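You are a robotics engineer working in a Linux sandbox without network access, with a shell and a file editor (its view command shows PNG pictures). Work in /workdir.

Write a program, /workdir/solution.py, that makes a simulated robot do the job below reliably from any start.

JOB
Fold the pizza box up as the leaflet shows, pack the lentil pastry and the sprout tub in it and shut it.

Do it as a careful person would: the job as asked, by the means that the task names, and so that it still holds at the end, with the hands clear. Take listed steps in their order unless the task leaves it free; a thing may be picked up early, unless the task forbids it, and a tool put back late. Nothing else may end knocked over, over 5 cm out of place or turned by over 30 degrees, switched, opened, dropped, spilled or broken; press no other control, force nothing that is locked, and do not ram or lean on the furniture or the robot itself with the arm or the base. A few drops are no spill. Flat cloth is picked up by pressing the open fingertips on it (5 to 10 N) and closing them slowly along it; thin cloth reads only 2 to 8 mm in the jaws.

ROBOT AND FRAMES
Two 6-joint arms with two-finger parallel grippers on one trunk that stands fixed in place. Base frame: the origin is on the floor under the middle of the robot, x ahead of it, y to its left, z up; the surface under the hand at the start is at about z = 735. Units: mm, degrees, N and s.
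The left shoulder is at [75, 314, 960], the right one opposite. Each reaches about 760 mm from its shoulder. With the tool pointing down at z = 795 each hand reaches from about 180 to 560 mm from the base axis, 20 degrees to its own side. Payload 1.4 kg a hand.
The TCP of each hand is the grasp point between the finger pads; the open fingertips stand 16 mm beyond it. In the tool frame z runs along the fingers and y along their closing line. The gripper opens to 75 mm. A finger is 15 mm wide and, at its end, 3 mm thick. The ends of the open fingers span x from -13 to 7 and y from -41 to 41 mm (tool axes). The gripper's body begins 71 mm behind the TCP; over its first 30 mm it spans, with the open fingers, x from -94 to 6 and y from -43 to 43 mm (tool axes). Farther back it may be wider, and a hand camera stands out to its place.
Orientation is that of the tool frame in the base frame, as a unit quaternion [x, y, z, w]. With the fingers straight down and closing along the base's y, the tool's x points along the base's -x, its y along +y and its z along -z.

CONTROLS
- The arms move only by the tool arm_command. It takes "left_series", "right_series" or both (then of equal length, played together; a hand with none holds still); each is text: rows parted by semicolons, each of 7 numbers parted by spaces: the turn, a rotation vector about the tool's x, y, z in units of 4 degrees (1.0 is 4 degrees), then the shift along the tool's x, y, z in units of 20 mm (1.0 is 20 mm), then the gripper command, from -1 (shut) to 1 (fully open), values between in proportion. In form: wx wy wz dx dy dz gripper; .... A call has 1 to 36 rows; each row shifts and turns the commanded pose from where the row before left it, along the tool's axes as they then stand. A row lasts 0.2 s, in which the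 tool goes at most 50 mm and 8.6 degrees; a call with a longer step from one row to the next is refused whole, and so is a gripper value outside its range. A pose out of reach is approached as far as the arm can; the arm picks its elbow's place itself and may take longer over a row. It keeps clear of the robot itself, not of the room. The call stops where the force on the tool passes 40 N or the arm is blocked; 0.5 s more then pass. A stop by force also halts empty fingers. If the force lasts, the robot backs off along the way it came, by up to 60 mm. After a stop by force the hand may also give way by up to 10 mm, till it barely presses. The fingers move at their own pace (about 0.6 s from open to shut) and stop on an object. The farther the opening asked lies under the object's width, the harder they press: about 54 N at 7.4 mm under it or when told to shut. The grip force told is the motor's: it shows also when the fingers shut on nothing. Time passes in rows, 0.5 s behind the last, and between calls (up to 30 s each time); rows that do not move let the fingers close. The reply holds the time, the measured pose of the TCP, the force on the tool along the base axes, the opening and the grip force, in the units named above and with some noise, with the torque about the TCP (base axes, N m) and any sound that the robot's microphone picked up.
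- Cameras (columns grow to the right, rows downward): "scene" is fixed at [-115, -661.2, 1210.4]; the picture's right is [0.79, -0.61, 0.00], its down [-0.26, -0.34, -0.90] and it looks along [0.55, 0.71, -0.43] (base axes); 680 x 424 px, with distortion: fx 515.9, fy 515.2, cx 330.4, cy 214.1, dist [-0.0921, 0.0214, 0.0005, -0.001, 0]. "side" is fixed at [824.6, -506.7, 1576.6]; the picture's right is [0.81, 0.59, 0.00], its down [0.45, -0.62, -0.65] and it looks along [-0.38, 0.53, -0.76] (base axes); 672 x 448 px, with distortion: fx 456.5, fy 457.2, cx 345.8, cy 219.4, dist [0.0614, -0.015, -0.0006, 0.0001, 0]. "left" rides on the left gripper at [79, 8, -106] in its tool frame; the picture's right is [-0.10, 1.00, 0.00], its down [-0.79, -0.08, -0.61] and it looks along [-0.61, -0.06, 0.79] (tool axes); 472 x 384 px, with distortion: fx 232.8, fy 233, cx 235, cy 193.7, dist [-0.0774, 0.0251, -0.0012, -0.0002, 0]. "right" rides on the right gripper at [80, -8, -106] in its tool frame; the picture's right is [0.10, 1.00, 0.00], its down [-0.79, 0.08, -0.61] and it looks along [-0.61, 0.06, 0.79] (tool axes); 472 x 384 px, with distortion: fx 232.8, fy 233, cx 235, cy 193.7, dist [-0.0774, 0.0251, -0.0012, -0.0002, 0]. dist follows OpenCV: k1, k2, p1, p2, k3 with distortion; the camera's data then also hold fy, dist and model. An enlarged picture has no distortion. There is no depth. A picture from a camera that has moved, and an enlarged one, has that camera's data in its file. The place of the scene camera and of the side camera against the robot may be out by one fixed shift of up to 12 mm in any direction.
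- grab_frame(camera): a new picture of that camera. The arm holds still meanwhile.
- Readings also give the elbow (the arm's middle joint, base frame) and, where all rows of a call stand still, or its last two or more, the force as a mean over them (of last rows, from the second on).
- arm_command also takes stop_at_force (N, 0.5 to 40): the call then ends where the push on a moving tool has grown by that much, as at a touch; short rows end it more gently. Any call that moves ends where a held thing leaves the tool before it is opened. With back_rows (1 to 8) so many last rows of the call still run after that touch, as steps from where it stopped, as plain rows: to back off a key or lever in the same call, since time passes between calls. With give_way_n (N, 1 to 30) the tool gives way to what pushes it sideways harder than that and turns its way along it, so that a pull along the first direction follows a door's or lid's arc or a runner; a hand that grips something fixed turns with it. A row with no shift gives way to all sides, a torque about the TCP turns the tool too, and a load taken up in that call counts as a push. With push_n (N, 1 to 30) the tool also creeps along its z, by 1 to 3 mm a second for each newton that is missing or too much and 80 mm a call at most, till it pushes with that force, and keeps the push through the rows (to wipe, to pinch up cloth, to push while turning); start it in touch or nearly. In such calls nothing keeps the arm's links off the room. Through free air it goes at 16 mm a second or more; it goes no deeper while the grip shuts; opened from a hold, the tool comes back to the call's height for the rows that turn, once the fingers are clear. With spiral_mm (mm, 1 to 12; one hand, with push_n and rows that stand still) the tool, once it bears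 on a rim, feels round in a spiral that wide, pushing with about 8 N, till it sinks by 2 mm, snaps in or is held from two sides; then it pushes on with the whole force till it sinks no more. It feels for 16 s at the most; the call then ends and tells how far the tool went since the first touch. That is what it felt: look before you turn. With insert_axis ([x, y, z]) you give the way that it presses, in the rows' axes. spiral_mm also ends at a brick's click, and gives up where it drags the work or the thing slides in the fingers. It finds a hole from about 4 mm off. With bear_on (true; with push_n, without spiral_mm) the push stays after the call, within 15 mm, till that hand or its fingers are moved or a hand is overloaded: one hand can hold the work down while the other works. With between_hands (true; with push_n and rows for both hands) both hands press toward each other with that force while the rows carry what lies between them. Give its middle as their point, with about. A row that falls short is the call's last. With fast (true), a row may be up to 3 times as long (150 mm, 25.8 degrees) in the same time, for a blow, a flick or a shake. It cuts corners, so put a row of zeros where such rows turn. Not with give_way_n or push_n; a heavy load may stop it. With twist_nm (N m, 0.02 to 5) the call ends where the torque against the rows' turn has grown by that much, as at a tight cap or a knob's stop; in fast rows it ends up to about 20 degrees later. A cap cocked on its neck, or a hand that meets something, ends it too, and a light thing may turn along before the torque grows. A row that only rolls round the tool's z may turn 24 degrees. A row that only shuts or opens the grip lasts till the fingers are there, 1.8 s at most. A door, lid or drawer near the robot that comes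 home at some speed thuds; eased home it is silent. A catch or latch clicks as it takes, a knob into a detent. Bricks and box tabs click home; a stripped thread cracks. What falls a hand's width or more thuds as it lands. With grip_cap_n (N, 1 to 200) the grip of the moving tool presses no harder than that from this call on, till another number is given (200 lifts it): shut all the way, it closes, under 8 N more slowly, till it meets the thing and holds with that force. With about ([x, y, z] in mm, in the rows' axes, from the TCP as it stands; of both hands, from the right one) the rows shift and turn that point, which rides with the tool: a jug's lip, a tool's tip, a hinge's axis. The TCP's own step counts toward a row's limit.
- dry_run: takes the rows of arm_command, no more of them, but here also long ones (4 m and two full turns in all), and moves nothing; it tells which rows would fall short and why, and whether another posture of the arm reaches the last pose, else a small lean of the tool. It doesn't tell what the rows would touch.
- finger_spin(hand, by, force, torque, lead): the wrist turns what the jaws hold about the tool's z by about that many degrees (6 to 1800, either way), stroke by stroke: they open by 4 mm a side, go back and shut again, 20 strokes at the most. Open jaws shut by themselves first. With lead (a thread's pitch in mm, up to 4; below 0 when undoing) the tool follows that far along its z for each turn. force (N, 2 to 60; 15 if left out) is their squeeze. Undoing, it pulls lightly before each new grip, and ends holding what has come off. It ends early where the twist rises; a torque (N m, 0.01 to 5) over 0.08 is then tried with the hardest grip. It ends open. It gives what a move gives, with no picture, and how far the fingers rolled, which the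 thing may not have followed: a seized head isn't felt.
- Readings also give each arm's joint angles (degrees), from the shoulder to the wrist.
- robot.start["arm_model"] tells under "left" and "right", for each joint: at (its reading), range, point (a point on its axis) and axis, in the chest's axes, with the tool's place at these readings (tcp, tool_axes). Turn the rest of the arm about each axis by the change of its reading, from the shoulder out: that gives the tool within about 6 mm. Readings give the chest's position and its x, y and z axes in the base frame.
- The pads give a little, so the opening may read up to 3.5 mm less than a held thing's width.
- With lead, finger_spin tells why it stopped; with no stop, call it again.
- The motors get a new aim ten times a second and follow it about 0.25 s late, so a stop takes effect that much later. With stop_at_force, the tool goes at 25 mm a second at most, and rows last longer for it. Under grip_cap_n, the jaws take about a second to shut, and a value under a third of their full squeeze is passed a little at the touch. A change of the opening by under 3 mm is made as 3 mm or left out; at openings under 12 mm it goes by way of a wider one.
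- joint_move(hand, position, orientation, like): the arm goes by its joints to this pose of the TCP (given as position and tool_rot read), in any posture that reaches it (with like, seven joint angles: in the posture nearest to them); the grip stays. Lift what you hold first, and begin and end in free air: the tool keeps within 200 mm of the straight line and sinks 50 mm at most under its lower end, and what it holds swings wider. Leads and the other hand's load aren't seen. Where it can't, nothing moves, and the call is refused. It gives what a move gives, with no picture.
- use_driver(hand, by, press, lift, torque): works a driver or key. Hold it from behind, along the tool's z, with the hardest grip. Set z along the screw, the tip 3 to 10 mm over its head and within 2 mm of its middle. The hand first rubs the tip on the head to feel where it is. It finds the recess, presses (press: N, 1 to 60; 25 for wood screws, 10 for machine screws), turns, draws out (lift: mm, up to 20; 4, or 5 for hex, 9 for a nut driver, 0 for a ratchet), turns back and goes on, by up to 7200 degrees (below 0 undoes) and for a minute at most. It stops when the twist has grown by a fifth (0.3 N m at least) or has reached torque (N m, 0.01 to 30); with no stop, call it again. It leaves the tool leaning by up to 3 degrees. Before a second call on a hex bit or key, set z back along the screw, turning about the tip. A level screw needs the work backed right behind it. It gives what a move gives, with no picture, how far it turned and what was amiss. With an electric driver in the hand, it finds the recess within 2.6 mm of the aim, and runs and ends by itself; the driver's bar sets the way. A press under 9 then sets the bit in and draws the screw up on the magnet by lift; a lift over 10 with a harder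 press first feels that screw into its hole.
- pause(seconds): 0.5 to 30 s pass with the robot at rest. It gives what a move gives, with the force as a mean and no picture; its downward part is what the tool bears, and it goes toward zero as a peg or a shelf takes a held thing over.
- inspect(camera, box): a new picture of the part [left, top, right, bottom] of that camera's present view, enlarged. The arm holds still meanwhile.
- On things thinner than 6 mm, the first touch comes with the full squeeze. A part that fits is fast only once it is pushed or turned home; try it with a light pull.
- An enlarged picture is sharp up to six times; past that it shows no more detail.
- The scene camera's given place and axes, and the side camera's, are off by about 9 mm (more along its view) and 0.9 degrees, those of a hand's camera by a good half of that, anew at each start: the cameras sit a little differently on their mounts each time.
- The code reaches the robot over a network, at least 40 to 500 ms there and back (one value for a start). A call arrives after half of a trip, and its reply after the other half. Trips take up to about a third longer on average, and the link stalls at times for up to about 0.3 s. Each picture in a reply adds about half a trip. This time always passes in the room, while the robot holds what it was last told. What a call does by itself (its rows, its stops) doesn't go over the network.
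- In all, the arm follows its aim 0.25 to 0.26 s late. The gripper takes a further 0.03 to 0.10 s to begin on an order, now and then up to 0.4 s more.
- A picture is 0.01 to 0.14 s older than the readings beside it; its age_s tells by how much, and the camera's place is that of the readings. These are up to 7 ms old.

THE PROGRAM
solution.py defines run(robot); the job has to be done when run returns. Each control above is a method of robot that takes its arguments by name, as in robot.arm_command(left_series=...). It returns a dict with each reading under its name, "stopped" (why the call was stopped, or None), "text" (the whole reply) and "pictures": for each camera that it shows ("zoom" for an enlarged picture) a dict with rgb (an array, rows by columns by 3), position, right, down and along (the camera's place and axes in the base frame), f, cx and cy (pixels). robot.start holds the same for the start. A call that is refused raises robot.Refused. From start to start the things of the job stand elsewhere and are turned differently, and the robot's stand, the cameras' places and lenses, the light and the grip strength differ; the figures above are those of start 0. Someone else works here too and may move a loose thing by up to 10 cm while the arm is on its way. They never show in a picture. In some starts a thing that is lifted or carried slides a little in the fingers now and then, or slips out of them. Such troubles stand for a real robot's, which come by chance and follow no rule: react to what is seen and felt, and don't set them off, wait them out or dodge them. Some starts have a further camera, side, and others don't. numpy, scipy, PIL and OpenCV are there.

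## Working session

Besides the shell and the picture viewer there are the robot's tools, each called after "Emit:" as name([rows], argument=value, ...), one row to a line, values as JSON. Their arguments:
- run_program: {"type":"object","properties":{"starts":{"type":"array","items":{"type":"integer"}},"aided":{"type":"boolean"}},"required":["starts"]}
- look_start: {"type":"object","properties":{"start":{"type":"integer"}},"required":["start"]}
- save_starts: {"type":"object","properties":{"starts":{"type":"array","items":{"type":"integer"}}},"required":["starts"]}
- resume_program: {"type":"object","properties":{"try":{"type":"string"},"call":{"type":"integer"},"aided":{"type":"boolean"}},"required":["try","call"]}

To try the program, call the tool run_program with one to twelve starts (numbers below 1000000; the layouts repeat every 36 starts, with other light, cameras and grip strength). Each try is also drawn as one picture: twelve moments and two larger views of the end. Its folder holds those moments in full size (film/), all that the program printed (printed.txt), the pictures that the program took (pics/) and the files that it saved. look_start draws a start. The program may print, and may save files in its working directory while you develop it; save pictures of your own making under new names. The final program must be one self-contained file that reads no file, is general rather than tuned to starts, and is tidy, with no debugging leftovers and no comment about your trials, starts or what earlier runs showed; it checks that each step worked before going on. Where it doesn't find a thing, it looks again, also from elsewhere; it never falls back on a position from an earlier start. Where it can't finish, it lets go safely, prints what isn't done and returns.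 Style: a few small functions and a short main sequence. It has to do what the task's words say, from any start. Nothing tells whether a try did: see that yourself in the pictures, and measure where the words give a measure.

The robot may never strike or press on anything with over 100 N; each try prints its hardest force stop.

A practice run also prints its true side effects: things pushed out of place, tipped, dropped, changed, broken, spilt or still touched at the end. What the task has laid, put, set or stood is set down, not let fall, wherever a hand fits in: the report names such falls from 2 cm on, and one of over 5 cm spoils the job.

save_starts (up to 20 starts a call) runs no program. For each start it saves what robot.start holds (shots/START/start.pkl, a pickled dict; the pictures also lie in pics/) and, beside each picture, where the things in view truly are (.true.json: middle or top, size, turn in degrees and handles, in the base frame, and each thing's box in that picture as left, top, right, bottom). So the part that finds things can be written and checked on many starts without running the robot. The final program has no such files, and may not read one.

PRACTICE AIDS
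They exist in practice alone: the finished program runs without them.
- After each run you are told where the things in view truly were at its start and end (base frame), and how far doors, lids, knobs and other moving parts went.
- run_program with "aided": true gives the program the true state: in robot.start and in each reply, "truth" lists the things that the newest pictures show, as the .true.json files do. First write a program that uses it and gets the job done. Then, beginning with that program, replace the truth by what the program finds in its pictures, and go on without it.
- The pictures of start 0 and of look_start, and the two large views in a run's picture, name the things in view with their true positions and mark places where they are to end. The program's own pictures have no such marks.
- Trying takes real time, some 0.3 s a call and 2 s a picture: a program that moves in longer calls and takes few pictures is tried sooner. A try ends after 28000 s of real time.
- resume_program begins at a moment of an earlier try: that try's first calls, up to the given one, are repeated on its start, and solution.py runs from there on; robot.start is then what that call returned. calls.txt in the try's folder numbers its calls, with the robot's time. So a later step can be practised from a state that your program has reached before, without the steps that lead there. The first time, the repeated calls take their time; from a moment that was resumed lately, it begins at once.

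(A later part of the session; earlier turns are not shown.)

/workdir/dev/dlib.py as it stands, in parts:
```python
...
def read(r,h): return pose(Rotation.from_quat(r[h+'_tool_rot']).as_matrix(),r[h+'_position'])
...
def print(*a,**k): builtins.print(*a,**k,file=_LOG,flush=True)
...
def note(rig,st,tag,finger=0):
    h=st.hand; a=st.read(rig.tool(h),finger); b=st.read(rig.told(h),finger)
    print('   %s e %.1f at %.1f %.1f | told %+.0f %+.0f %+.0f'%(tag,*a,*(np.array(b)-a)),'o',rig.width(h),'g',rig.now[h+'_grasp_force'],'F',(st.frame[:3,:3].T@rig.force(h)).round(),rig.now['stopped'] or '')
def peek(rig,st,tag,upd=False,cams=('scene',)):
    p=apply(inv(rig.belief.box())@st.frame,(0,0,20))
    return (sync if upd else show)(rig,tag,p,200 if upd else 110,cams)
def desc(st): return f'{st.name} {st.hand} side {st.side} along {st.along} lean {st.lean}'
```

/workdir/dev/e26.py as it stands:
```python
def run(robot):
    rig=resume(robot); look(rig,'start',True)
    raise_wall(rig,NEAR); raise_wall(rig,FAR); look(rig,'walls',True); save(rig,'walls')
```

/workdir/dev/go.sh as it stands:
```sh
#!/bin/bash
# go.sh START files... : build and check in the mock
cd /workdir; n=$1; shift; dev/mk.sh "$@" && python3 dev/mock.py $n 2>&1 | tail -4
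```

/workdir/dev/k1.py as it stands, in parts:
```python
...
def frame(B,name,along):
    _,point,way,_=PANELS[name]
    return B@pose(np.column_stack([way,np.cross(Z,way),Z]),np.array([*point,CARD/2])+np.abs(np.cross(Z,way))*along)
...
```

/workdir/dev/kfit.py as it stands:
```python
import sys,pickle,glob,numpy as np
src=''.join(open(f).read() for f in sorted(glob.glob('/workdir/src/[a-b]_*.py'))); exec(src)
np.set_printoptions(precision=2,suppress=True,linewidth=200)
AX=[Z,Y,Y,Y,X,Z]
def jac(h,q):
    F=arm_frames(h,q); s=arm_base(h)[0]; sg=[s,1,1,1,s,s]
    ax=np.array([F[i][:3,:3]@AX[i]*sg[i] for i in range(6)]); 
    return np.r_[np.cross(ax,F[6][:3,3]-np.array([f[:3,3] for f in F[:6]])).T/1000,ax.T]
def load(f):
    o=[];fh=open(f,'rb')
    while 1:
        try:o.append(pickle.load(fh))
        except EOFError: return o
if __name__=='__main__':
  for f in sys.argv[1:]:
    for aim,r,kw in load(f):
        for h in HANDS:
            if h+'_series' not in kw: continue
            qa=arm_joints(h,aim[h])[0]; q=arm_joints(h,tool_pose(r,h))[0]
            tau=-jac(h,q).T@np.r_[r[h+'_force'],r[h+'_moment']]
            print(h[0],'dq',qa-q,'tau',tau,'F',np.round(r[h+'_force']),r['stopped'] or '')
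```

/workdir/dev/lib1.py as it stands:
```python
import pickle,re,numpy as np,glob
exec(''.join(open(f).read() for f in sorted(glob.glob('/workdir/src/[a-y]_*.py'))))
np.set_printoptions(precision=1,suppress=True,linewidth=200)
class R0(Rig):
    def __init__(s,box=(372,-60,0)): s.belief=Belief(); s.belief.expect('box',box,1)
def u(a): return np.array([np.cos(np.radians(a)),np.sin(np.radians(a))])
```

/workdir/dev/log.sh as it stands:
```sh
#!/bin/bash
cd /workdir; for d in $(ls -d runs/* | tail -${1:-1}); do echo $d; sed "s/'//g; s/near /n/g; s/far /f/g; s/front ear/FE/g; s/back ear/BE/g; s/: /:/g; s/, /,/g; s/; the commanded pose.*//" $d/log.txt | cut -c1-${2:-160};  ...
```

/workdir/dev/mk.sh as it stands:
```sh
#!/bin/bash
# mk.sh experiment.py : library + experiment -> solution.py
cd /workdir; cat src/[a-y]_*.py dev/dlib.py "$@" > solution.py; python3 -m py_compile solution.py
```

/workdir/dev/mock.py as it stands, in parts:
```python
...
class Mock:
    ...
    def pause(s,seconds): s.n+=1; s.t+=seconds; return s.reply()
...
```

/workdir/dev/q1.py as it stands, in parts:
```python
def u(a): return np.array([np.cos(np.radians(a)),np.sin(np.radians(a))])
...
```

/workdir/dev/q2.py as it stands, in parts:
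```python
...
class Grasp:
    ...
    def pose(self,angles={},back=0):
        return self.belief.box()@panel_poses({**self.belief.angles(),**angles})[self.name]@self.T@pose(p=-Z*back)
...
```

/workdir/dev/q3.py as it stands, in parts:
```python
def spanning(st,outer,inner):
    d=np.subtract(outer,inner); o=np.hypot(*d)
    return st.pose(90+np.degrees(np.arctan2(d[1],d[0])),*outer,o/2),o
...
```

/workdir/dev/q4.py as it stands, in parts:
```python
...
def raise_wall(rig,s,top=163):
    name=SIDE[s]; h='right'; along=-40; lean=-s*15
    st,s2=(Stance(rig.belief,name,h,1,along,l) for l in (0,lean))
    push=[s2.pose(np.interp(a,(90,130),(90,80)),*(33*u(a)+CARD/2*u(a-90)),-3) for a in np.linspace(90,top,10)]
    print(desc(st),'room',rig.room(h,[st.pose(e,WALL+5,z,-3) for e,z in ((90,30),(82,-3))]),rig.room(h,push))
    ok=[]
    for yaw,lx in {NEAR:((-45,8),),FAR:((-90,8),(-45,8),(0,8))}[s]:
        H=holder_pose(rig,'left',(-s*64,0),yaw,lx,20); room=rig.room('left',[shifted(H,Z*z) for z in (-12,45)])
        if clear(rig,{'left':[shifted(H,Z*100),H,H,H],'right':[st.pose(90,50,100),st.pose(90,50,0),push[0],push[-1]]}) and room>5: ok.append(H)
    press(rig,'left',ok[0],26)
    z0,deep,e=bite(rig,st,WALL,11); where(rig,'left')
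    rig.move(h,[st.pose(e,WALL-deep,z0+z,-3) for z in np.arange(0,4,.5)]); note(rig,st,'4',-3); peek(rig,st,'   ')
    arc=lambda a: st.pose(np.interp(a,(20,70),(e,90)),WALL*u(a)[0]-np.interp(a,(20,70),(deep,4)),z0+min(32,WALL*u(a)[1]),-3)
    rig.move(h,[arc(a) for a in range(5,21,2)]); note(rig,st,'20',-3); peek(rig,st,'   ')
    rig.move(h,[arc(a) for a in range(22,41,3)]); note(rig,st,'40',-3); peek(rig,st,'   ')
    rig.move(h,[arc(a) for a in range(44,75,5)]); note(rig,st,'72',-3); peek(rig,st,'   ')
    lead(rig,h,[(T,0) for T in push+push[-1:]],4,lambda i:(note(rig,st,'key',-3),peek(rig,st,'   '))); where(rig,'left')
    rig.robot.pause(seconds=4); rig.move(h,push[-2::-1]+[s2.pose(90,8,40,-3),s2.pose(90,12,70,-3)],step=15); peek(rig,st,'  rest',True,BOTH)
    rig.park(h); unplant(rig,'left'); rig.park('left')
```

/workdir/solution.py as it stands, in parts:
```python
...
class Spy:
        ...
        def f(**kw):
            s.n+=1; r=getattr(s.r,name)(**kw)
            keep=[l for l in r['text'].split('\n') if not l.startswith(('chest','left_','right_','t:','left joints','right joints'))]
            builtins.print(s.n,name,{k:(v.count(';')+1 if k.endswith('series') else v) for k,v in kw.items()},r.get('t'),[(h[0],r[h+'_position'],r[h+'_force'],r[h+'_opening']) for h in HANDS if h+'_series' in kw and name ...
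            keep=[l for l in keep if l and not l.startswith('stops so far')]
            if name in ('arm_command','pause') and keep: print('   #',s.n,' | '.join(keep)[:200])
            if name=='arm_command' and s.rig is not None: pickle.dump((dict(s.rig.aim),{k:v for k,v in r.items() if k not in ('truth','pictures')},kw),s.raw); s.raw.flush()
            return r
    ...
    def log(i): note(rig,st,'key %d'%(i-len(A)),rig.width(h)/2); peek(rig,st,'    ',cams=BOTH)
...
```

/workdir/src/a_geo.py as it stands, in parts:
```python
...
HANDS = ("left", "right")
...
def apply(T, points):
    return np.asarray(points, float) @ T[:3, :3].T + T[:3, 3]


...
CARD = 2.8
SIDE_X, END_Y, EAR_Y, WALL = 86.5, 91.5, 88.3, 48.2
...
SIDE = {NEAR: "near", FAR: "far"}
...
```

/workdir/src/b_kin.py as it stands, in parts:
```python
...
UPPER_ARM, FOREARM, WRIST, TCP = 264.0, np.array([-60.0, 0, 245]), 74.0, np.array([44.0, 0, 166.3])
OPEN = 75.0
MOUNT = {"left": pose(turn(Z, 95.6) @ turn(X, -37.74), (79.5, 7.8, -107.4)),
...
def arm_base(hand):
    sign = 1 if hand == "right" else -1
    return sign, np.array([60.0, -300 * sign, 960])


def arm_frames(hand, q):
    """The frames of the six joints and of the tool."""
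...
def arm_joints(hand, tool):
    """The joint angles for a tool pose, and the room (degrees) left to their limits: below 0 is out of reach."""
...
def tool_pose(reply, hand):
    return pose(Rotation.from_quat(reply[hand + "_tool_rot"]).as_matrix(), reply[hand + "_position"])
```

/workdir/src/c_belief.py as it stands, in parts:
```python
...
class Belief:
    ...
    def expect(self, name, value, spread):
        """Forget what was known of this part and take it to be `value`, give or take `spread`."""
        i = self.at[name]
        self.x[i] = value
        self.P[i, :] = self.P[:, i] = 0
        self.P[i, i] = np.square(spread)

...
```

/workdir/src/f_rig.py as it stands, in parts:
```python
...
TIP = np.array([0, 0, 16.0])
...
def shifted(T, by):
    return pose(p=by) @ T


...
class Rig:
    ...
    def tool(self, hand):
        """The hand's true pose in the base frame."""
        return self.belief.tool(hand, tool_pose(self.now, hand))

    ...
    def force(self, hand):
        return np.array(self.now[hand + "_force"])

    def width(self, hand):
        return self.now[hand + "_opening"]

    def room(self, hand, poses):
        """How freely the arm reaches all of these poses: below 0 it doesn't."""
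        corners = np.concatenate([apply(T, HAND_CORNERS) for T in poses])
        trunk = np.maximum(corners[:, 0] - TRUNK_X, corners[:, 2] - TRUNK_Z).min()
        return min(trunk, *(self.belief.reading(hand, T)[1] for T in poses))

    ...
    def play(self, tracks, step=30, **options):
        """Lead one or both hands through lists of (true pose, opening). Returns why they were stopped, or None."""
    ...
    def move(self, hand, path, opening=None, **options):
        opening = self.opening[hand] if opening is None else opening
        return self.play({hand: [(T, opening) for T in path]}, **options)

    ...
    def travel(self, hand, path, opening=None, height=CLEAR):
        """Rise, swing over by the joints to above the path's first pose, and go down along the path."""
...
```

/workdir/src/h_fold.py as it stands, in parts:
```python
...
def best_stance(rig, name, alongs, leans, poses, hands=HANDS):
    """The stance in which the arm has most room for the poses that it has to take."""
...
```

```bash
cd /workdir && sed -i 's/for l in (0,lean))/for l in ({NEAR:0,FAR:-10}[s],lean))/' dev/q4.py && dev/go.sh 32 dev/state.py dev/p[26].py dev/q[124].py dev/e26.py; grep -E "room" /tmp/mock/log.txt | cut -c1-70
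```

```text
mock ok 82 calls 119 s
near right side 1 along -40 lean 0 room 18.154458823711792 44.81663702
far right side 1 along -40 lean -10 room 10.132889859075178 10.3341275
```

Emit:
resume_program(try="041_start32", call=50, aided=true)

```text
start 32: the program crashed; ended at 108 s after 42 calls; force stops 0; side effects: pie box is still touched; picture: runs/054_start32/film.png
truly, at the start (base frame, mm): pizza box middle [417.0, -25.0, 736.0], turned 175.0 degrees; lentil pastry middle [325.0, 228.0, 749.0], turned -87.0 degrees; pizza box inside top [417.0, -26.0, 738.0], turned 175.0 degrees; sprout tub middle [452.0, 219.0, 752.0], turned -93.0 degrees; pizza box right back ear middle [297.0, -129.0, 736.0], turned to 0.0 degrees (shut 90.0, open 0.0); pizza box right side middle [307.0, -14.0, 736.0], turned to 0.0 degrees (shut 90.0, open 0.0); pizza box back wall middle [407.0, -140.0, 736.0], turned to -0.0 degrees (shut 90.0, open 0.0); pizza box right lid wing middle [296.0, -244.0, 736.0], turned to 0.0 degrees (shut 90.0, open 0.0); pizza box right front ear middle [318.0, 102.0, 736.0], turned to -0.0 degrees (shut 90.0, open 0.0); pizza box inner wall middle [433.0, 145.0, 736.0], turned to 0.0 degrees (shut 90.0, open 0.0); pizza box lid middle [396.0, -250.0, 736.0], turned to 0.0 degrees (shut 90.0, open 0.0); pizza box front wall middle [428.0, 91.0, 736.0], turned to -0.0 degrees (shut 90.0, open 0.0); pizza box wall top middle [431.0, 118.0, 736.0], turned to -0.0 degrees (shut 90.0, open 0.0); pizza box left back ear middle [517.0, -150.0, 736.0], turned to 0.0 degrees (shut 90.0, open 0.0); pizza box left side middle [528.0, -35.0, 736.0], turned to 0.0 degrees (shut 90.0, open 0.0); pizza box left lid wing middle [496.0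, -263.0, 736.0], turned to 0.0 degrees (shut 90.0, open 0.0)
truly, at the end (base frame, mm): pizza box middle [386.0, -56.0, 736.0], turned 180.0 degrees; lentil pastry middle [325.0, 228.0, 749.0], turned -87.0 degrees; pizza box inside top [386.0, -58.0, 738.0], turned 180.0 degrees; sprout tub middle [452.0, 219.0, 752.0], turned -93.0 degrees; pizza box left side middle [497.0, -57.0, 737.0], turned to 0.1 degrees (shut 90.0, open 0.0); pizza box right side middle [276.0, -56.0, 737.0], turned to 0.7 degrees (shut 90.0, open 0.0); pizza box left front ear middle [497.0, 61.0, 737.0], turned to 0.1 degrees (shut 90.0, open 0.0); pizza box front wall middle [387.0, 59.0, 737.0], turned to 0.1 degrees (shut 90.0, open 0.0); pizza box left back ear middle [497.0, -172.0, 737.0], turned to 0.1 degrees (shut 90.0, open 0.0); pizza box right back ear middle [276.0, -171.0, 737.0], turned to 0.0 degrees (shut 90.0, open 0.0); pizza box back wall middle [386.0, -172.0, 736.0], turned to 0.1 degrees (shut 90.0, open 0.0); pizza box wall top middle [387.0, 87.0, 737.0], turned to 0.6 degrees (shut 90.0, open 0.0); pizza box right front ear middle [276.0, 61.0, 737.0], turned to 0.1 degrees (shut 90.0, open 0.0); pizza box inner wall middle [387.0, 114.0, 737.0], turned to -0.0 degrees (shut 90.0, open 0.0); pizza box right lid wing middle [285.0, -286.0, 737.0], turned to 0.3 degrees (shut 90.0, open 0.0); pizza box left lid wing middle [486.0, -286.0, 737.0], turned to 0.4 degrees (shut 90.0, open 0.0)
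truly, parts that move: pizza box right back ear turns from 90 (shut) to 0 (open) degrees: 0 at the start, 0 to 0 on the way, 0 at the end; pizza box right side turns from 90 (shut) to 0 (open) degrees: 0 at the start, 0 to 0.7 on the way, 0.7 at the end; pizza box back wall turns from 90 (shut) to 0 (open) degrees: -0 at the start, -0.2 to 0.1 on the way, 0.1 at the end; pizza box right lid wing turns from 90 (shut) to 0 (open) degrees: 0 at the start, 0 to 0.3 on the way, 0.3 at the end; pizza box right front ear turns from 90 (shut) to 0 (open) degrees: -0 at the start, -0 to 0.1 on the way, 0.1 at the end; pizza box inner wall turns from 90 (shut) to 0 (open) degrees: 0 at the start, 0 to 0 on the way, -0 at the end; pizza box lid turns from 90 (shut) to 0 (open) degrees: 0 at the start, -0.1 to 0.1 on the way, -0 at the end; pizza box front wall turns from 90 (shut) to 0 (open) degrees: -0 at the start, -0 to 0.2 on the way, 0.1 at the end
Traceback (most recent call last):
  File "solution.py", line 988, in run
    raise_wall(rig,NEAR); raise_wall(rig,FAR); look(rig,'walls',True); save(rig,'walls')
    ~~~~~~~~~~^^^^^^^^^^
  File "solution.py", line 985, in raise_wall
    rig.park(h); unplant(rig,'left'); rig.park('left')
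    ~~~~~~~~^^^
  File "solution.py", line 541, in park
    self.travel(hand, [pose(np.diag([-1.0, 1, -1]), (330, -350 * arm_base(hand)[0], 930))])
    ~~~~~~~~~~~^^^^^^^^^^^^^^^^^^^^^^^^^^^^^^^^^^^^^^^^^^^^^^^^^^^^^^^^^^^^^^^^^^^^^^^^^^^^
  File "solution.py", line 536, in travel
    self.go(hand, swing + [above, path[0]], opening, step=40)
    ~~~~~~~^^^^^^^^^^^^^^^^^^^^^^^^^^^^^^^^^^^^^^^^^^^^^^^^^^
  File "solution.py", line 518, in go
    raise Trouble(f"the {hand} hand did not get where it has to go")
<run_path>.Trouble: the right hand did not get where it has to go
```

```bash
cd /workdir && dev/log.sh 1 110
```

```text
runs/054_start32
start [382,-52,-2,737,0] {}
nright side 1 along -40 lean 0 room 18.154458823711792 44.81663702478565
   dry every row is in reach
   pressed left tip [61.9 -1.2  0.1] told [ 64.    0.  -11.9] F [ 0.3  2.9 23.1] open 0.0  
   down e 90.3 at 52.9 -2.0 | told -0 +0 -1 o 0.0 g 42.4 F [2. 0. 9.] 
   bite 5 e 92.0 at 51.3 -2.0 | told -2 -8 -0 o 0.0 g 43.1 F [4. 0. 7.] 
   bite 17 e 91.2 at 50.9 -2.1 | told -5 -20 -0 o 0.0 g 42.8 F [ 6. -1.  9.] 
   bite 29 e 90.1 at 44.5 -2.1 | told -6 -25 -0 o 0.0 g 43.4 F [ 9.  0. 11.] 
   bite 34 e 90.1 at 44.0 -2.0 | told -7 -29 -0 o 0.0 g 42.6 F [ 9. -4.  9.] 
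    left tip [62.2 -1.5  0.1] told [ 64.    0.  -11.9] F [ 0.2  3.5 22.1] open 0.0  
   4 e 89.9 at 43.7 -1.9 | told -7 -29 +3 o 0.0 g 43.0 F [ 7. -6.  4.] 
     {}
   20 e 83.3 at 16.0 11.6 | told -1 -4 +2 o 0.0 g 43.0 F [ 1.  0. -0.] 
    [386,-56,0,736,0] {}
   40 e 85.2 at 14.5 27.9 | told +0 +1 +1 o 0.0 g 43.2 F [ 1.  0. -0.] 
     {}
   72 e 89.5 at 12.3 29.5 | told +0 -3 +0 o 0.0 g 42.8 F [1. 1. 0.] 
     {}
   # 28 right hand out of reach,approached as fas the arm can:row 1 (row 1:the arm would meet the other arm; s
   key e 89.5 at 12.3 29.5 | told -6 -25 +1 o 0.0 g 43.1 F [ 1.  1. -0.] 
     {}
   # 30 right hand out of reach,approached as fas the arm can:row 1 (row 1:the arm would meet the other arm; s
   key e 89.5 at 12.2 29.5 | told -10 -58 -10 o 0.0 g 42.6 F [2. 1. 0.] 
     {}
   key e 89.7 at 9.4 14.5 | told -10 -61 -13 o 0.0 g 42.6 F [-1. -0.  1.] 
     {}
    left tip [65.6 -3.2  0.4] told [ 64.    0.  -11.9] F [-1.3  3.9 21.2] open 0.0  
   # 35 right hand out of reach,approached as fas the arm can:row 13 (row 13:the arm would meet the other arm;
  rest  {}
   # 38 right hand out of reach,approached as fas the arm can:row 1 (row 1:the arm would meet the other arm; s
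   # 39 right hand out of reach,approached as fas the arm can:row 1 (row 1:the arm would meet the other arm; s
   # 40 right hand out of reach,approached as fas the arm can:row 1 (row 1:the arm would meet the other arm; s
   # 41 right hand out of reach,approached as fas the arm can:row 1 (row 1:the arm would meet the other arm; s
   # 42 right hand out of reach,approached as fas the arm can:row 1 (row 1:the arm would meet the other arm; s
```

```bash
cd /workdir && cat > dev/q4.py <<'E'
def plant_inner(rig,st,a,force):
    h=st.hand; T=lambda up: st.pose(88,-a,CARD/2+up,-37.5)
    rig.travel(h,[T(60),T(9)],75); up=-force/2.4; rig.move(h,[T(up)],step=6)
    for k in range(2):
        up+=(rig.force(h)[2]-force)/3; rig.move(h,[T(up)])
    return up
def reach_of(th): return WALL*u(th)[0]+CARD/2*u(th)[1]
def pry(rig,st,force=27):
    h=st.hand; a=min(68-reach_of(rig.belief[st.name][0]),45); up=plant_inner(rig,st,a,force)
    T=lambda e,o,dz=0: st.pose(e,-a-.6*max(0,e-90),CARD/2+up+dz,-o/2)
    N=lambda tag: note(rig,st,tag,-rig.width(h)/2)
    for k in range(4):
        o=a+reach_of(rig.belief[st.name][0] if k==0 else 10)
        rig.move(h,[T(88,o+3)]+[T(88,o)]*3,o-10,grip_cap_n=11); N('closed')
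        while rig.width(h)<o-6 and rig.width(h)>a+8:
            o=rig.width(h); rig.move(h,[T(90,o-12)]*3,o-15,grip_cap_n=13); N('squeezed')
        o=rig.width(h)
        if o<=a+8: break
        up+=(rig.force(h)[2]-force)/4
        rig.move(h,[T(e,o-d,-dz) for e,d,dz in ((95,0,0),(102,1,.5),(109,3,1),(116,5,1.5),(120,7,2))],o-14,grip_cap_n=11); N('tilted'); peek(rig,st,'    ')
        o=rig.width(h); rig.play({h:[(T(112,o+6),o+6),(T(100,73),75),(T(88,75),75)]}); N('open'); peek(rig,st,'    ')
    rig.play({h:[(T(e,o,-dz),o-8) for e,o,dz in ((100,a+1,0),(110,a-1,1),(117,a-3,2),(117,a-3,2))]}); N('over'); peek(rig,st,'    ')
    rig.play({h:[(T(105,45,2),45),(T(90,70,6),70),(T(90,75,-up+3),75),(T(90,75,-up+60),75)]},grip_cap_n=200); peek(rig,st,'  rest',True)
def overfold(rig,st,top=158,r=21):
    h=st.hand; a=min(69-reach_of(rig.belief[st.name][0]),48); up=plant_inner(rig,st,a,20)
    def key(th):
        T,o=spanning(st,r*u(th)+CARD/2*u(th-90),(-a,CARD/2)); e=st.read(T)[0]
        return st.pose(e,-a-.4*(e-90),CARD/2+up,-o/2),o
    K=[key(th) for th in np.linspace(70,top,9)]
    rig.play({h:K[:5]},step=8); note(rig,st,'half',rig.width(h)/2); peek(rig,st,'    ')
    rig.play({h:K[5:]},step=8); note(rig,st,'top',rig.width(h)/2); note(rig,st,'inner',-rig.width(h)/2); peek(rig,st,'    '); rig.robot.pause(seconds=4)
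    rig.play({h:K[-2::-2]+[(st.pose(90,-a,CARD/2+z,-35),70) for z in (up+4,3,60)]}); peek(rig,st,'  rest',True)
def raise_wall(rig,s):
    for k in range(4):
        th=rig.belief[SIDE[s]][0]
        if th>85 or globals().get('MOCK') and k==2: return
        st=best_stance(rig,SIDE[s],(0,-20,-40),[0],lambda t:[t.pose(e,-25,up,-34) for e,up in ((88,60),(88,-10),(122,-12))],('right',)); print(desc(st))
        (pry if th<52 else overfold)(rig,st)
        if globals().get('MOCK'): rig.belief.expect(SIDE[s],60,1)
E
dev/go.sh 32 dev/state.py dev/p[26].py dev/q[1234].py dev/e26.py; grep -E "side" /tmp/mock/log.txt | cut -c1-70
```

```text
mock ok 58 calls 78 s
near right side 1 along -20 lean 0
near right side 1 along -20 lean 0
far right side -1 along -40 lean 0
far right side -1 along -40 lean 0
```

Emit:
resume_program(try="041_start32", call=50, aided=true)

```text
start 32: the program crashed; ended at 67 s after 7 calls; force stops 0; side effects: none; picture: runs/055_start32/film.png
truly, at the start (base frame, mm): pizza box middle [417.0, -25.0, 736.0], turned 175.0 degrees; lentil pastry middle [325.0, 228.0, 749.0], turned -87.0 degrees; pizza box inside top [417.0, -26.0, 738.0], turned 175.0 degrees; sprout tub middle [452.0, 219.0, 752.0], turned -93.0 degrees; pizza box right back ear middle [297.0, -129.0, 736.0], turned to 0.0 degrees (shut 90.0, open 0.0); pizza box right side middle [307.0, -14.0, 736.0], turned to 0.0 degrees (shut 90.0, open 0.0); pizza box back wall middle [407.0, -140.0, 736.0], turned to -0.0 degrees (shut 90.0, open 0.0); pizza box right lid wing middle [296.0, -244.0, 736.0], turned to 0.0 degrees (shut 90.0, open 0.0); pizza box right front ear middle [318.0, 102.0, 736.0], turned to -0.0 degrees (shut 90.0, open 0.0);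 pizza box inner wall middle [433.0, 145.0, 736.0], turned to 0.0 degrees (shut 90.0, open 0.0); pizza box lid middle [396.0, -250.0, 736.0], turned to 0.0 degrees (shut 90.0, open 0.0); pizza box front wall middle [428.0, 91.0, 736.0], turned to -0.0 degrees (shut 90.0, open 0.0); pizza box wall top middle [431.0, 118.0, 736.0], turned to -0.0 degrees (shut 90.0, open 0.0); pizza box left back ear middle [517.0, -150.0, 736.0], turned to 0.0 degrees (shut 90.0, open 0.0); pizza box left side middle [528.0, -35.0, 736.0], turned to 0.0 degrees (shut 90.0, open 0.0); pizza box left lid wing middle [496.0, -263.0, 736.0], turned to 0.0 degrees (shut 90.0, open 0.0)
truly, at the end (base frame, mm): pizza box middle [382.0, -52.0, 737.0], turned 178.0 degrees; lentil pastry middle [325.0, 228.0, 749.0], turned -87.0 degrees; pizza box inside top [382.0, -54.0, 738.0], turned 178.0 degrees; sprout tub middle [452.0, 219.0, 752.0], turned -93.0 degrees; pizza box front wall middle [386.0, 63.0, 737.0], turned to 0.0 degrees (shut 90.0, open 0.0); pizza box wall top middle [386.0, 91.0, 737.0], turned to 0.7 degrees (shut 90.0, open 0.0); pizza box inner wall middle [387.0, 118.0, 737.0], turned to 0.0 degrees (shut 90.0, open 0.0); pizza box right front ear middle [275.0, 68.0, 737.0], turned to 0.1 degrees (shut 90.0, open 0.0); pizza box left front ear middle [496.0, 62.0, 737.0], turned to 0.1 degrees (shut 90.0, open 0.0); pizza box right back ear middle [269.0, -165.0, 737.0], turned to 0.0 degrees (shut 90.0, open 0.0); pizza box back wall middle [379.0, -168.0, 737.0], turned to -0.2 degrees (shut 90.0, open 0.0); pizza box right side middle [272.0, -49.0, 737.0], turned to 0.1 degrees (shut 90.0, open 0.0); pizza box left side middle [493.0, -55.0, 737.0], turned to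 0.1 degrees (shut 90.0, open 0.0); pizza box right lid wing middle [275.0, -279.0, 737.0], turned to 0.3 degrees (shut 90.0, open 0.0); pizza box lid middle [376.0, -279.0, 736.0], turned to 0.1 degrees (shut 90.0, open 0.0); pizza box left back ear middle [490.0, -171.0, 737.0], turned to 0.0 degrees (shut 90.0, open 0.0)
truly, parts that move: pizza box right back ear turns from 90 (shut) to 0 (open) degrees: 0 at the start, 0 to 0 on the way, 0 at the end; pizza box right side turns from 90 (shut) to 0 (open) degrees: 0 at the start, 0 to 0.1 on the way, 0.1 at the end; pizza box back wall turns from 90 (shut) to 0 (open) degrees: -0 at the start, -0.2 to -0 on the way, -0.2 at the end; pizza box right lid wing turns from 90 (shut) to 0 (open) degrees: 0 at the start, 0 to 0.3 on the way, 0.3 at the end; pizza box right front ear turns from 90 (shut) to 0 (open) degrees: -0 at the start, -0 to 0.1 on the way, 0.1 at the end; pizza box inner wall turns from 90 (shut) to 0 (open) degrees: 0 at the start, 0 to 0 on the way, 0 at the end; pizza box lid turns from 90 (shut) to 0 (open) degrees: 0 at the start, 0 to 0.1 on the way, 0.1 at the end; pizza box front wall turns from 90 (shut) to 0 (open) degrees: -0 at the start, -0 to -0 on the way, 0 at the end
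Traceback (most recent call last):
  File "solution.py", line 1027, in run
    raise_wall(rig,NEAR); raise_wall(rig,FAR); look(rig,'walls',True); save(rig,'walls')
    ~~~~~~~~~~^^^^^^^^^^
  File "solution.py", line 1023, in raise_wall
    (pry if th<52 else overfold)(rig,st)
    ~~~~~~~~~~~~~~~~~~~~~~~~~~~~^^^^^^^^
  File "solution.py", line 994, in pry
    h=st.hand; a=min(68-reach_of(rig.belief[st.name][0]),45); up=plant_inner(rig,st,a,force)
                                                                 ~~~~~~~~~~~^^^^^^^^^^^^^^^^
  File "solution.py", line 988, in plant_inner
    rig.travel(h,[T(60),T(9)],75); up=-force/2.4; rig.move(h,[T(up)],step=6)
    ~~~~~~~~~~^^^^^^^^^^^^^^^^^^^
  File "solution.py", line 536, in travel
    self.go(hand, swing + [above, path[0]], opening, step=40)
    ~~~~~~~^^^^^^^^^^^^^^^^^^^^^^^^^^^^^^^^^^^^^^^^^^^^^^^^^^
  File "solution.py", line 518, in go
    raise Trouble(f"the {hand} hand did not get where it has to go")
<run_path>.Trouble: the right hand did not get where it has to go
```

```bash
cd /workdir && dev/log.sh 1 100 | tr -s ' ' | sed 's/ | told/|/; s/\. / /g; s/\.\]/]/' | awk '/^ ?(\[|\{)/{printf " %s",$0;next}{printf "\n%s",$0}'
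```

```text
runs/055_start32
start [382,-52,-2,737,0] {}
nright side 1 along -20 lean 0
 # 4 right hand out of reach,approached as fas the arm can:row 18 (row 18:the arm would meet the o
 # 5 right hand out of reach,approached as fas the arm can:row 1 (row 1:the arm would meet the oth
 # 6 right hand out of reach,approached as fas the arm can:row 1 (row 1:the arm would meet the oth
 # 7 right hand out of reach,approached as fas the arm can:row 1 (row 1:the arm would meet the oth
```

```bash
cd /workdir && cat > dev/log.sh <<'E'
#!/bin/bash
cd /workdir; for d in $(ls -d runs/* | tail -${1:-1}); do echo $d; sed "s/'//g; s/near /n/g; s/far /f/g; s/front ear/FE/g; s/back ear/BE/g; s/: /:/g; s/, /,/g; s/; the commanded pose.*//; s/out of reach,approached as fas the arm can/OOR/" $d/log.txt | tr -s ' ' | sed 's/ | told/|/; s/\. / /g; s/\.\]/]/; s/\[ /[/g' | cut -c1-${2:-160} | awk '/^ ?(\[|\{)/{printf "%s",$0;next}{printf "\n%s",$0}'; done
E
cat > dev/zz.py <<'E'
_run=run
def run(robot):
    if globals().get('MOCK'): return _run(robot)
    try: _run(robot)
    except Exception as e:
        import traceback; print('FAILED',repr(e),[f.name for f in traceback.extract_tb(e.__traceback__)][1:])
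E
sed -i 's#"$@" > solution.py#"$@" dev/zz.py > solution.py#' dev/mk.sh
sed -i "s/rig=resume(robot); look/rig=resume(robot); rig.park('left'); look/" dev/e26.py; dev/go.sh 32 dev/state.py dev/p[26].py dev/q[1234].py dev/e26.py
```

```text
mock ok 60 calls 82 s
```

Emit:
resume_program(try="041_start32", call=50, aided=true)

```text
start 32: the program ran to its end; ended at 181 s after 94 calls; force stops 0; side effects: none; picture: runs/056_start32/film.png
truly, at the start (base frame, mm): pizza box middle [417.0, -25.0, 736.0], turned 175.0 degrees; lentil pastry middle [325.0, 228.0, 749.0], turned -87.0 degrees; pizza box inside top [417.0, -26.0, 738.0], turned 175.0 degrees; sprout tub middle [452.0, 219.0, 752.0], turned -93.0 degrees; pizza box right back ear middle [297.0, -129.0, 736.0], turned to 0.0 degrees (shut 90.0, open 0.0); pizza box right side middle [307.0, -14.0, 736.0], turned to 0.0 degrees (shut 90.0, open 0.0); pizza box back wall middle [407.0, -140.0, 736.0], turned to -0.0 degrees (shut 90.0, open 0.0); pizza box right lid wing middle [296.0, -244.0, 736.0], turned to 0.0 degrees (shut 90.0, open 0.0); pizza box right front ear middle [318.0, 102.0, 736.0], turned to -0.0 degrees (shut 90.0, open 0.0); pizza box inner wall middle [433.0, 145.0, 736.0], turned to 0.0 degrees (shut 90.0, open 0.0); pizza box lid middle [396.0, -250.0, 736.0], turned to 0.0 degrees (shut 90.0, open 0.0); pizza box front wall middle [428.0, 91.0, 736.0], turned to -0.0 degrees (shut 90.0, open 0.0); pizza box wall top middle [431.0, 118.0, 736.0], turned to -0.0 degrees (shut 90.0, open 0.0); pizza box left back ear middle [517.0, -150.0, 736.0], turned to 0.0 degrees (shut 90.0, open 0.0); pizza box left side middle [528.0, -35.0, 736.0], turned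 to 0.0 degrees (shut 90.0, open 0.0); pizza box left lid wing middle [496.0, -263.0, 736.0], turned to 0.0 degrees (shut 90.0, open 0.0)
truly, at the end (base frame, mm): pizza box middle [419.0, -72.0, 736.0], turned 172.0 degrees; lentil pastry middle [325.0, 228.0, 749.0], turned -87.0 degrees; pizza box inside top [418.0, -73.0, 738.0], turned 172.0 degrees; sprout tub middle [452.0, 219.0, 752.0], turned -93.0 degrees; pizza box left side middle [528.0, -86.0, 737.0], turned to 0.2 degrees (shut 90.0, open 0.0); pizza box left back ear middle [513.0, -200.0, 737.0], turned to 0.3 degrees (shut 90.0, open 0.0); pizza box back wall middle [403.0, -186.0, 737.0], turned to 0.0 degrees (shut 90.0, open 0.0); pizza box left front ear middle [544.0, 30.0, 737.0], turned to 0.2 degrees (shut 90.0, open 0.0); pizza box left lid wing middle [488.0, -312.0, 737.0], turned to 0.4 degrees (shut 90.0, open 0.0); pizza box front wall middle [434.0, 43.0, 737.0], turned to 0.1 degrees (shut 90.0, open 0.0); pizza box right side middle [322.0, -59.0, 758.0], turned to 63.5 degrees (shut 90.0, open 0.0); pizza box right back ear middle [307.0, -173.0, 758.0], turned to 0.1 degrees (shut 90.0, open 0.0); pizza box lid middle [389.0, -296.0, 737.0], turned to -0.0 degrees (shut 90.0, open 0.0); pizza box wall top middle [437.0, 70.0, 737.0], turned to 0.4 degrees (shut 90.0, open 0.0); pizza box leaflet middle [738.0, -46.0, 868.0], turned -104.0 degrees; pizza box inner wall middle [441.0, 97.0, 737.0], turned to -0.0 degrees (shut 90.0, open 0.0)
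truly, parts that move: pizza box right back ear turns from 90 (shut) to 0 (open) degrees: 0 at the start, 0 to 0.1 on the way, 0.1 at the end; pizza box right side turns from 90 (shut) to 0 (open) degrees: 0 at the start, 0 to 121.4 on the way, 63.5 at the end; pizza box back wall turns from 90 (shut) to 0 (open) degrees: -0 at the start, -0.2 to 0.2 on the way, 0 at the end; pizza box right lid wing turns from 90 (shut) to 0 (open) degrees: 0 at the start, 0 to 0.3 on the way, 0.3 at the end; pizza box right front ear turns from 90 (shut) to 0 (open) degrees: -0 at the start, -0 to 0.2 on the way, 0.2 at the end; pizza box inner wall turns from 90 (shut) to 0 (open) degrees: 0 at the start, 0 to 0 on the way, -0 at the end; pizza box lid turns from 90 (shut) to 0 (open) degrees: 0 at the start, -0.2 to 0.1 on the way, -0 at the end; pizza box front wall turns from 90 (shut) to 0 (open) degrees: -0 at the start, -0 to 0.3 on the way, 0.1 at the end
```

```bash
cd /workdir && dev/log.sh 1 100
```

```text
runs/056_start32

start [382,-52,-2,737,0] {}
nright side 1 along -20 lean 0
 closed e 88.3 at -15.5 -1.2| -0 -4 -10 o 66.6 g 7.4 F [4 -3 25] 
 tilted e 124.2 at -14.6 1.9| -4 -20 -14 o 51.8 g 0.0 F [5 -0 10]  [379,-52,-1,736,0] {near:9}
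 open e 88.5 at -13.6 -1.3| -1 -6 -10 o 74.2 g 0.0 F [8 -4 28]  {}
 closed e 88.1 at -12.6 -1.1| -0 -5 -11 o 63.0 g 15.9 F [4 -5 25] 
 tilted e 125.0 at -13.2 1.9| -5 -21 -14 o 48.2 g 0.1 F [6 1 6]  [392,-56,-3,736,0] {near:20}
 open e 88.8 at -11.8 -2.2| -1 -7 -10 o 73.8 g 0.0 F [8 -4 28]  {}
 closed e 88.2 at -10.2 -1.7| -0 -5 -11 o 58.3 g 6.4 F [5 -4 28] 
 squeezed e 91.2 at -11.2 -1.4| -1 -9 -11 o 47.5 g 13.8 F [5 -3 29] 
 squeezed e 92.2 at -11.9 -1.4| -2 -14 -11 o 47.5 g 13.5 F [7 -4 29] 
 tilted e 125.2 at -14.3 2.2| -5 -24 -16 o 42.5 g 8.0 F [7 2 9]  [397,-59,-4,736,0] {near:55}
 open e 88.5 at -14.0 -0.6| -0 -6 -11 o 74.5 g 0.1 F [4 -3 27]  {near:21}
 closed e 88.1 at -11.7 -0.9| -0 -3 -11 o 58.3 g 7.7 F [3 -3 24] 
 squeezed e 90.9 at -12.0 -0.8| -1 -7 -11 o 44.6 g 14.9 F [6 -2 26] 
 squeezed e 92.2 at -12.7 -0.7| -2 -13 -11 o 44.3 g 14.5 F [7 -4 27] 
 tilted e 125.4 at -15.0 3.3| -5 -24 -18 o 40.7 g 10.9 F [4 0 10]  {near:57}
 open e 88.4 at -15.0 -0.8| -0 -5 -11 o 74.9 g 0.0 F [-1 -2 26]  [399,-61,-5,736,0] {near:27}
 over e 122.3 at -16.5 1.7| -5 -24 -18 o 26.6 g 0.0 F [3 1 9]  {}
 rest {near:23}
nright side 1 along -20 lean 0
 closed e 88.3 at -21.7 -1.2| -0 -1 -9 o 67.3 g 8.0 F [6 -4 27] 
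 tilted e 124.4 at -21.6 1.3| -4 -17 -12 o 55.1 g 0.1 F [7 0 11]  [397,-60,-5,736,0] {near:74}
 open e 88.2 at -19.7 -0.7| -0 -3 -10 o 74.2 g 0.2 F [8 -2 27]  {near:35}
 closed e 88.3 at -16.6 -1.4| -0 -2 -9 o 62.6 g 4.4 F [5 -3 28] 
 squeezed e 91.0 at -16.6 -1.3| -1 -5 -9 o 48.2 g 1.7 F [6 -3 28] 
 squeezed e 91.1 at -16.5 -1.3| -1 -6 -9 o 33.8 g 1.6 F [4 -4 26] 
 squeezed e 91.6 at -17.4 -1.1| -2 -6 -9 o 22.0 g 10.6 F [6 -4 27] 
 over e 122.1 at -15.7 2.2| -5 -20 -13 o 11.5 g 1.1 F [-3 -7 7]  [400,-62,-5,736,0] {near:121}
 rest [402,-64,-5,736,0] {near:62}
nright side 1 along -20 lean 0
 half e 118.8 at -2.9 22.0| -3 -15 -14 o 42.1 g 0.1 F [5 -0 8]  {near:111}
 top e 109.8 at -10.7 10.4| -3 -15 -12 o 27.7 g 3.6 F [-2 -5 11] 
 inner e 109.8 at -36.8 1.0| -3 -15 -11 o 27.7 g 3.6 F [-2 -5 11]  [409,-66,-6,736,0] {}
 rest [411,-68,-6,736,0] {near:62}
nright side 1 along -20 lean 0
 half e 118.8 at -3.3 21.7| -3 -14 -12 o 42.5 g 0.1 F [5 -0 9]  [408,-67,-6,736,0] {near:114}
 top e 110.2 at -8.5 10.7| -4 -17 -12 o 28.4 g 3.8 F [1 -2 13] 
 inner e 110.2 at -35.1 0.9| -4 -17 -10 o 28.4 g 3.8 F [1 -2 13]  [416,-70,-7,736,0] {near:111}
 rest [419,-72,-8,736,0] {near:64}
fright side -1 along -40 lean 0
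 # 94 right hand OOR:row 1 (row 1:joint 4 at its end (1 is at the shoulder); short by 11.0 mm and 2.
FAILED Trouble(the right hand did not get where it has to go) [run,raise_wall,pry,plant_inner,travel
```

```bash
cd /workdir && cat > dev/kfit3.py <<'E'
exec(open('/workdir/dev/lib1.py').read())
import sys
D=[];T=[];S=[]
for f in sorted(glob.glob('/workdir/runs/0[3-5]*/raw.pkl')):
    F=open(f,'rb')
    while 1:
        try: aim,r,kw=pickle.load(F)
        except Exception: break
        if r['stopped'] or 'out of reach' in r['text']: continue
        for h in HANDS:
            if h+'_series' not in kw: continue
            R=tool_pose(r,h); q=arm_joints(h,R)[0]; qa=arm_joints(h,aim[h])[0]; fr=arm_frames(h,q); sg=arm_base(h)[0]
            ax=[fr[0][:3,2]*sg,fr[1][:3,1],fr[2][:3,1],fr[3][:3,1],fr[4][:3,0]*sg,fr[5][:3,2]*sg]
            Fv=np.array(r[h+'_force']); M=np.array(r[h+'_moment'])*1000
            T.append([-a@(M+np.cross(R[:3,3]-g[:3,3],Fv)) for a,g in zip(ax,fr)]); D.append(qa-q)
D=np.array(D);T=np.array(T); print(len(D))
for j in range(6):
    k=(D[:,j]@T[:,j])/(D[:,j]@D[:,j]); print(j+1,'Nmm/deg %.0f'%k,'Nm/rad %.1f'%(k*57.3/1000),'resid %.0f'%np.std(T[:,j]-k*D[:,j]),'sd tau %.0f'%np.std(T[:,j]),'median |dq| %.2f'%np.median(np.abs(D[:,j])))
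E
python3 dev/kfit3.py
```

```text
1116
1 Nmm/deg 348 Nm/rad 20.0 resid 955 sd tau 980 median |dq| 0.14
2 Nmm/deg 1990 Nm/rad 114.0 resid 3145 sd tau 3561 median |dq| 0.31
3 Nmm/deg 109 Nm/rad 6.3 resid 1888 sd tau 1898 median |dq| 0.40
4 Nmm/deg 154 Nm/rad 8.8 resid 655 sd tau 714 median |dq| 0.49
5 Nmm/deg 172 Nm/rad 9.8 resid 216 sd tau 323 median |dq| 0.28
6 Nmm/deg 67 Nm/rad 3.8 resid 167 sd tau 202 median |dq| 0.26
```

```bash
cd /workdir && cat >> dev/kfit3.py <<'E'
print()
for j in range(6):
    o=np.argsort(T[:,j]); n=len(o); print(j+1,[(int(round(np.median(T[i,j]),-2)),round(float(np.median(D[i,j])),1)) for i in (o[:15],o[15:60],o[60:200],o[200:-200],o[-200:-60],o[-60:-15],o[-15:])])
E
python3 dev/kfit3.py | tail -6; sed -n 1,25p dev/kfit2.py | cut -c1-170
```

```text
1 [(-2700, -0.7), (-2000, -0.3), (-600, -0.0), (0, 0.0), (1000, 0.1), (2300, 0.3), (3800, 0.5)]
2 [(-1300, -0.2), (-900, -0.1), (-500, -0.1), (200, 0.0), (8400, 1.2), (10500, 1.5), (11900, 1.6)]
3 [(-2300, -0.0), (-1600, 0.0), (-1100, -0.0), (300, 0.0), (3900, 0.6), (5200, 0.8), (5800, 0.3)]
4 [(-2000, -0.8), (-1500, -1.3), (-1000, -1.9), (-200, -0.2), (600, 0.2), (1100, 0.2), (1600, 0.5)]
5 [(-1400, -6.0), (-600, -1.9), (-200, -0.3), (0, 0.0), (300, 0.2), (500, 1.7), (900, 4.0)]
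6 [(-300, -1.2), (-200, -0.6), (-100, -0.2), (0, 0.0), (100, 0.1), (200, 0.8), (500, 3.0)]
exec(open('/workdir/dev/kfit.py').read().split("if __name__")[0])
D=[];Tq=[]
for f in sys.argv[1:]:
    ref=None
    for aim,r,kw in load(f):
        h='right'
        if h+'_series' not in kw: continue
        qa=arm_joints(h,aim[h])[0]; q=arm_joints(h,tool_pose(r,h))[0]
        tau=-jac(h,q).T@np.r_[r[h+'_force'],r[h+'_moment']]
        if r[h+'_force'][2]<12 or r['stopped']: ref=(qa-q) if not r['stopped'] and np.abs(qa-q).max()<2 else None
        elif ref is not None: D.append(qa-q-ref); Tq.append(tau)
D=np.radians(D);Tq=np.array(Tq); print(len(D))
for j in range(6):
    k=(D[:,j]@Tq[:,j])/(D[:,j]@D[:,j]); k2=(Tq[:,j]@Tq[:,j])/(D[:,j]@Tq[:,j]); print(j+1,'k',round(k,1),round(k2,1),'corr',np.corrcoef(D[:,j],Tq[:,j])[0,1].round(2),'dq r
for d,t in list(zip(D,Tq))[:24]: print(np.degrees(d),t)
```

```bash
cd /workdir && sed "s#runs/0\[3-5\]\*#runs/056*#; /^for j in range/,\$d" dev/kfit3.py > /tmp/k.py && cat >> /tmp/k.py <<'E'
for d,t in list(zip(D,T))[2:24]: print(d.round(2)*10,(t/100).round())
E
python3 /tmp/k.py | tr -s ' ' | sed 's/\. / /g'
```

```text
69
[ 1.1 -2.5 3.1 -3 2.2 2.2] [ 1 -2 -10 -8 -1 -0.]
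[ 0.4 0.8 2.1 -1.8 1.7 -1 ] [-1 -1 -5 -4 1 -0.]
[ 6.6 -0.1 -1.9 1 0.9 4.6] [-4 6 8 2 2 -0.]
[-0.4 0.3 -3.1 2.9 0.9 4.1] [ 2 -0 10 9 -1 1.]
[-2.4 1.3 -0.4 0.4 0.8 2 ] [ -0 -3 -11 -8 1 -1.]
[ -4.1 12.6 6.8 -24.2 -2 0.2] [ -6 71 32 -10 -0 -1.]
[ -4.1 13.5 5.9 -25.3 -1.9 0.3] [ -2 75 35 -10 -2 -1.]
[ -3.5 14.6 5.1 -25.8 -3.1 -0.8] [-3 78 41 -6 -2 -1.]
[ -6.4 11.9 7.8 -31.9 -6.1 -4.6] [-17 78 38 -7 0 -1.]
[ -6.3 6.3 0.3 -43.3 24.1 -12.5] [-11 25 -3 -21 8 -4.]
[ -7.6 12.3 8.6 -35.4 -4.1 -15.5] [-28 86 38 -9 -2 -3.]
[ -8.2 14.1 4.9 -31.5 -8.2 -11.2] [-20 79 41 -5 0 -1.]
[ -6.6 -2.9 12.7 -59.1 21.6 -13.4] [-12 10 -12 -20 6 -4.]
[ -6.7 13.4 5.3 -37.5 -3.7 -15.4] [-27 86 37 -10 -2 -3.]
[ -7.3 12.1 7 -37.6 -11.1 -11.3] [-21 85 41 -9 -0 -1.]
[ -7.6 13.5 4.7 -40.7 -2.7 -11.5] [-20 92 42 -10 -1 -2.]
[-10.5 12.9 5.9 -49 3.1 -12.4] [-28 91 38 -13 2 -2.]
[ -7 6.8 -3.4 -54.9 21.5 -10.9] [-13 18 -11 -24 5 -3.]
[ -6.2 13.3 6.8 -39.4 -8.3 -11.8] [-18 84 41 -8 -2 -0.]
[ -4.9 12.1 6.9 -37.6 -12.4 -7.3] [-13 76 39 -6 -2 -1.]
[ -6 12.2 6 -40.9 -7.5 -8.4] [-19 80 32 -12 -0 -1.]
[ -7.9 12.9 5.8 -50.2 2.8 -9.8] [-26 85 36 -12 2 -1.]
```

```bash
cd /workdir && cat >> src/b_kin.py <<'E'


def bearing(hand, T, point, force):
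    """The pose to tell the soft arm so that it stands at T and pushes with this force at that point of the tool."""
    q = arm_joints(hand, T)[0]
    levers = [apply(arm_frames(hand, q + d * 0.01)[-1], point) - apply(T, point) for d in np.eye(6)]
    return arm_frames(hand, q + np.degrees(np.dot(levers, force) / 0.01) / STIFFNESS)[-1]
E
sed -i 's/^OPEN = 75.0/STIFFNESS = np.array([3500, 6200, 6200, 400, 280, 150])  # N mm per degree\nOPEN = 75.0/' src/b_kin.py
cat > dev/q4.py <<'E'
class Foot:
    def __init__(s,rig,st,a,force):
        s.st,s.a,s.force,s.level=st,a,force,-1.; h=st.hand; T=lambda up: st.pose(88,-a,CARD/2+up,-37.5)
        rig.travel(h,[T(60),T(8)],75); rig.move(h,[T(-2.5)],step=4); rig.move(h,[s.pose(88,75)],step=6)
        _,out,s.level=st.read(rig.tool(h),-rig.width(h)/2); s.a=-out
    def pose(s,e,o,share=1):
        st=s.st; T=st.pose(e,-s.a,s.level+3*max(0,u(e-90)[1]),-o/2)
        return bearing(st.hand,T,TIP-Y*st.side*o/2,share*st.frame[:3,:3]@(-s.force/12,0,-s.force))
def reach_of(th): return WALL*u(th)[0]+CARD/2*u(th)[1]
def pry(rig,st,force=28):
    h=st.hand; f=Foot(rig,st,min(68-reach_of(rig.belief[st.name][0]),45),force); a=f.a; T=f.pose
    N=lambda tag: note(rig,st,tag,-rig.width(h)/2); N('planted')
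    o=a+reach_of(rig.belief[st.name][0])
    for k in range(4):
        rig.move(h,[T(88,o+3)]+[T(88,o)]*3,o-10,grip_cap_n=10); N('closed')
        while rig.width(h)<o-6 and rig.width(h)>a+8:
            o=rig.width(h); rig.move(h,[T(90,o-12)]*3,o-15); N('squeezed')
        o=rig.width(h)
        if o<=a+8: break
        rig.move(h,[T(e,o-d) for e,d in ((92,0),(96,.5),(100,1),(104,2),(108,3),(112,4.5),(116,6))],o-20); N('tilted'); peek(rig,st,'    ')
        w=rig.width(h); rig.play({h:[(T(110,w+6),w+6),(T(100,o+4),o+6),(T(88,o+4),o+4)]}); peek(rig,st,'    ')
    rig.play({h:[(T(e,o),o-8) for e,o in ((100,a+1),(110,a-1),(117,a-3),(117,a-3))]}); N('over'); peek(rig,st,'    ')
    rig.play({h:[(T(105,45),45),(T(90,70,.6),70),(T(90,75,0),75),(shifted(T(90,75,0),Z*60),75)]},grip_cap_n=200); peek(rig,st,'  rest',True)
def overfold(rig,st,top=158,r=22):
    h=st.hand; f=Foot(rig,st,min(69-reach_of(rig.belief[st.name][0]),48),22); a=f.a
    def key(th):
        T,o=spanning(st,r*u(th)+CARD/2*u(th-90),(-a,CARD/2)); return f.pose(st.read(T)[0],o),o
    K=[key(th) for th in np.linspace(70,top,9)]
    rig.play({h:K[:5]},step=8); note(rig,st,'half',-rig.width(h)/2); peek(rig,st,'    ')
    rig.play({h:K[5:]},step=8); note(rig,st,'top',rig.width(h)/2); note(rig,st,'inner',-rig.width(h)/2); peek(rig,st,'    '); rig.robot.pause(seconds=4)
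    rig.play({h:K[-2::-2]+[(f.pose(90,70,.6),70),(f.pose(90,70,0),70),(shifted(f.pose(90,70,0),Z*60),70)]}); peek(rig,st,'  rest',True)
def raise_wall(rig,s):
    for k in range(3):
        th=rig.belief[SIDE[s]][0]
        if th>85 or globals().get('MOCK') and k==2: return
        def poses(t): return [t.pose(88,-25,60,-34)]+[bearing(t.hand,t.pose(e,-25,0,-34),TIP-Y*t.side*34,-28*Z) for e in (88,120)]
        st=best_stance(rig,SIDE[s],(0,-20,-40),[0],poses,('right',)); print(desc(st),rig.room('right',poses(st)))
        (pry if th<52 else overfold)(rig,st)
        if globals().get('MOCK'): rig.belief.expect(SIDE[s],60,1)
E
dev/go.sh 32 dev/state.py dev/p[26].py dev/q[1234].py dev/e26.py; grep -E "side|tilted|planted" /tmp/mock/log.txt | cut -c1-70 | uniq
```

```text
mock ok 56 calls 80 s
near right side 1 along -20 lean 0 22.749847987237388
   planted e 92.3 at -5.8 -15.3 | told -0 -0 -0 o 75.0 g 0 F [0. 0. 0.
near right side 1 along -20 lean 0 22.749847987237388
far right side -1 along -40 lean 0 15.169327699429545
   planted e 87.0 at -24.0 -21.9 | told +0 +0 +0 o 75.0 g 0 F [0. 0. 0
far right side -1 along -40 lean 0 15.169327699429545
```

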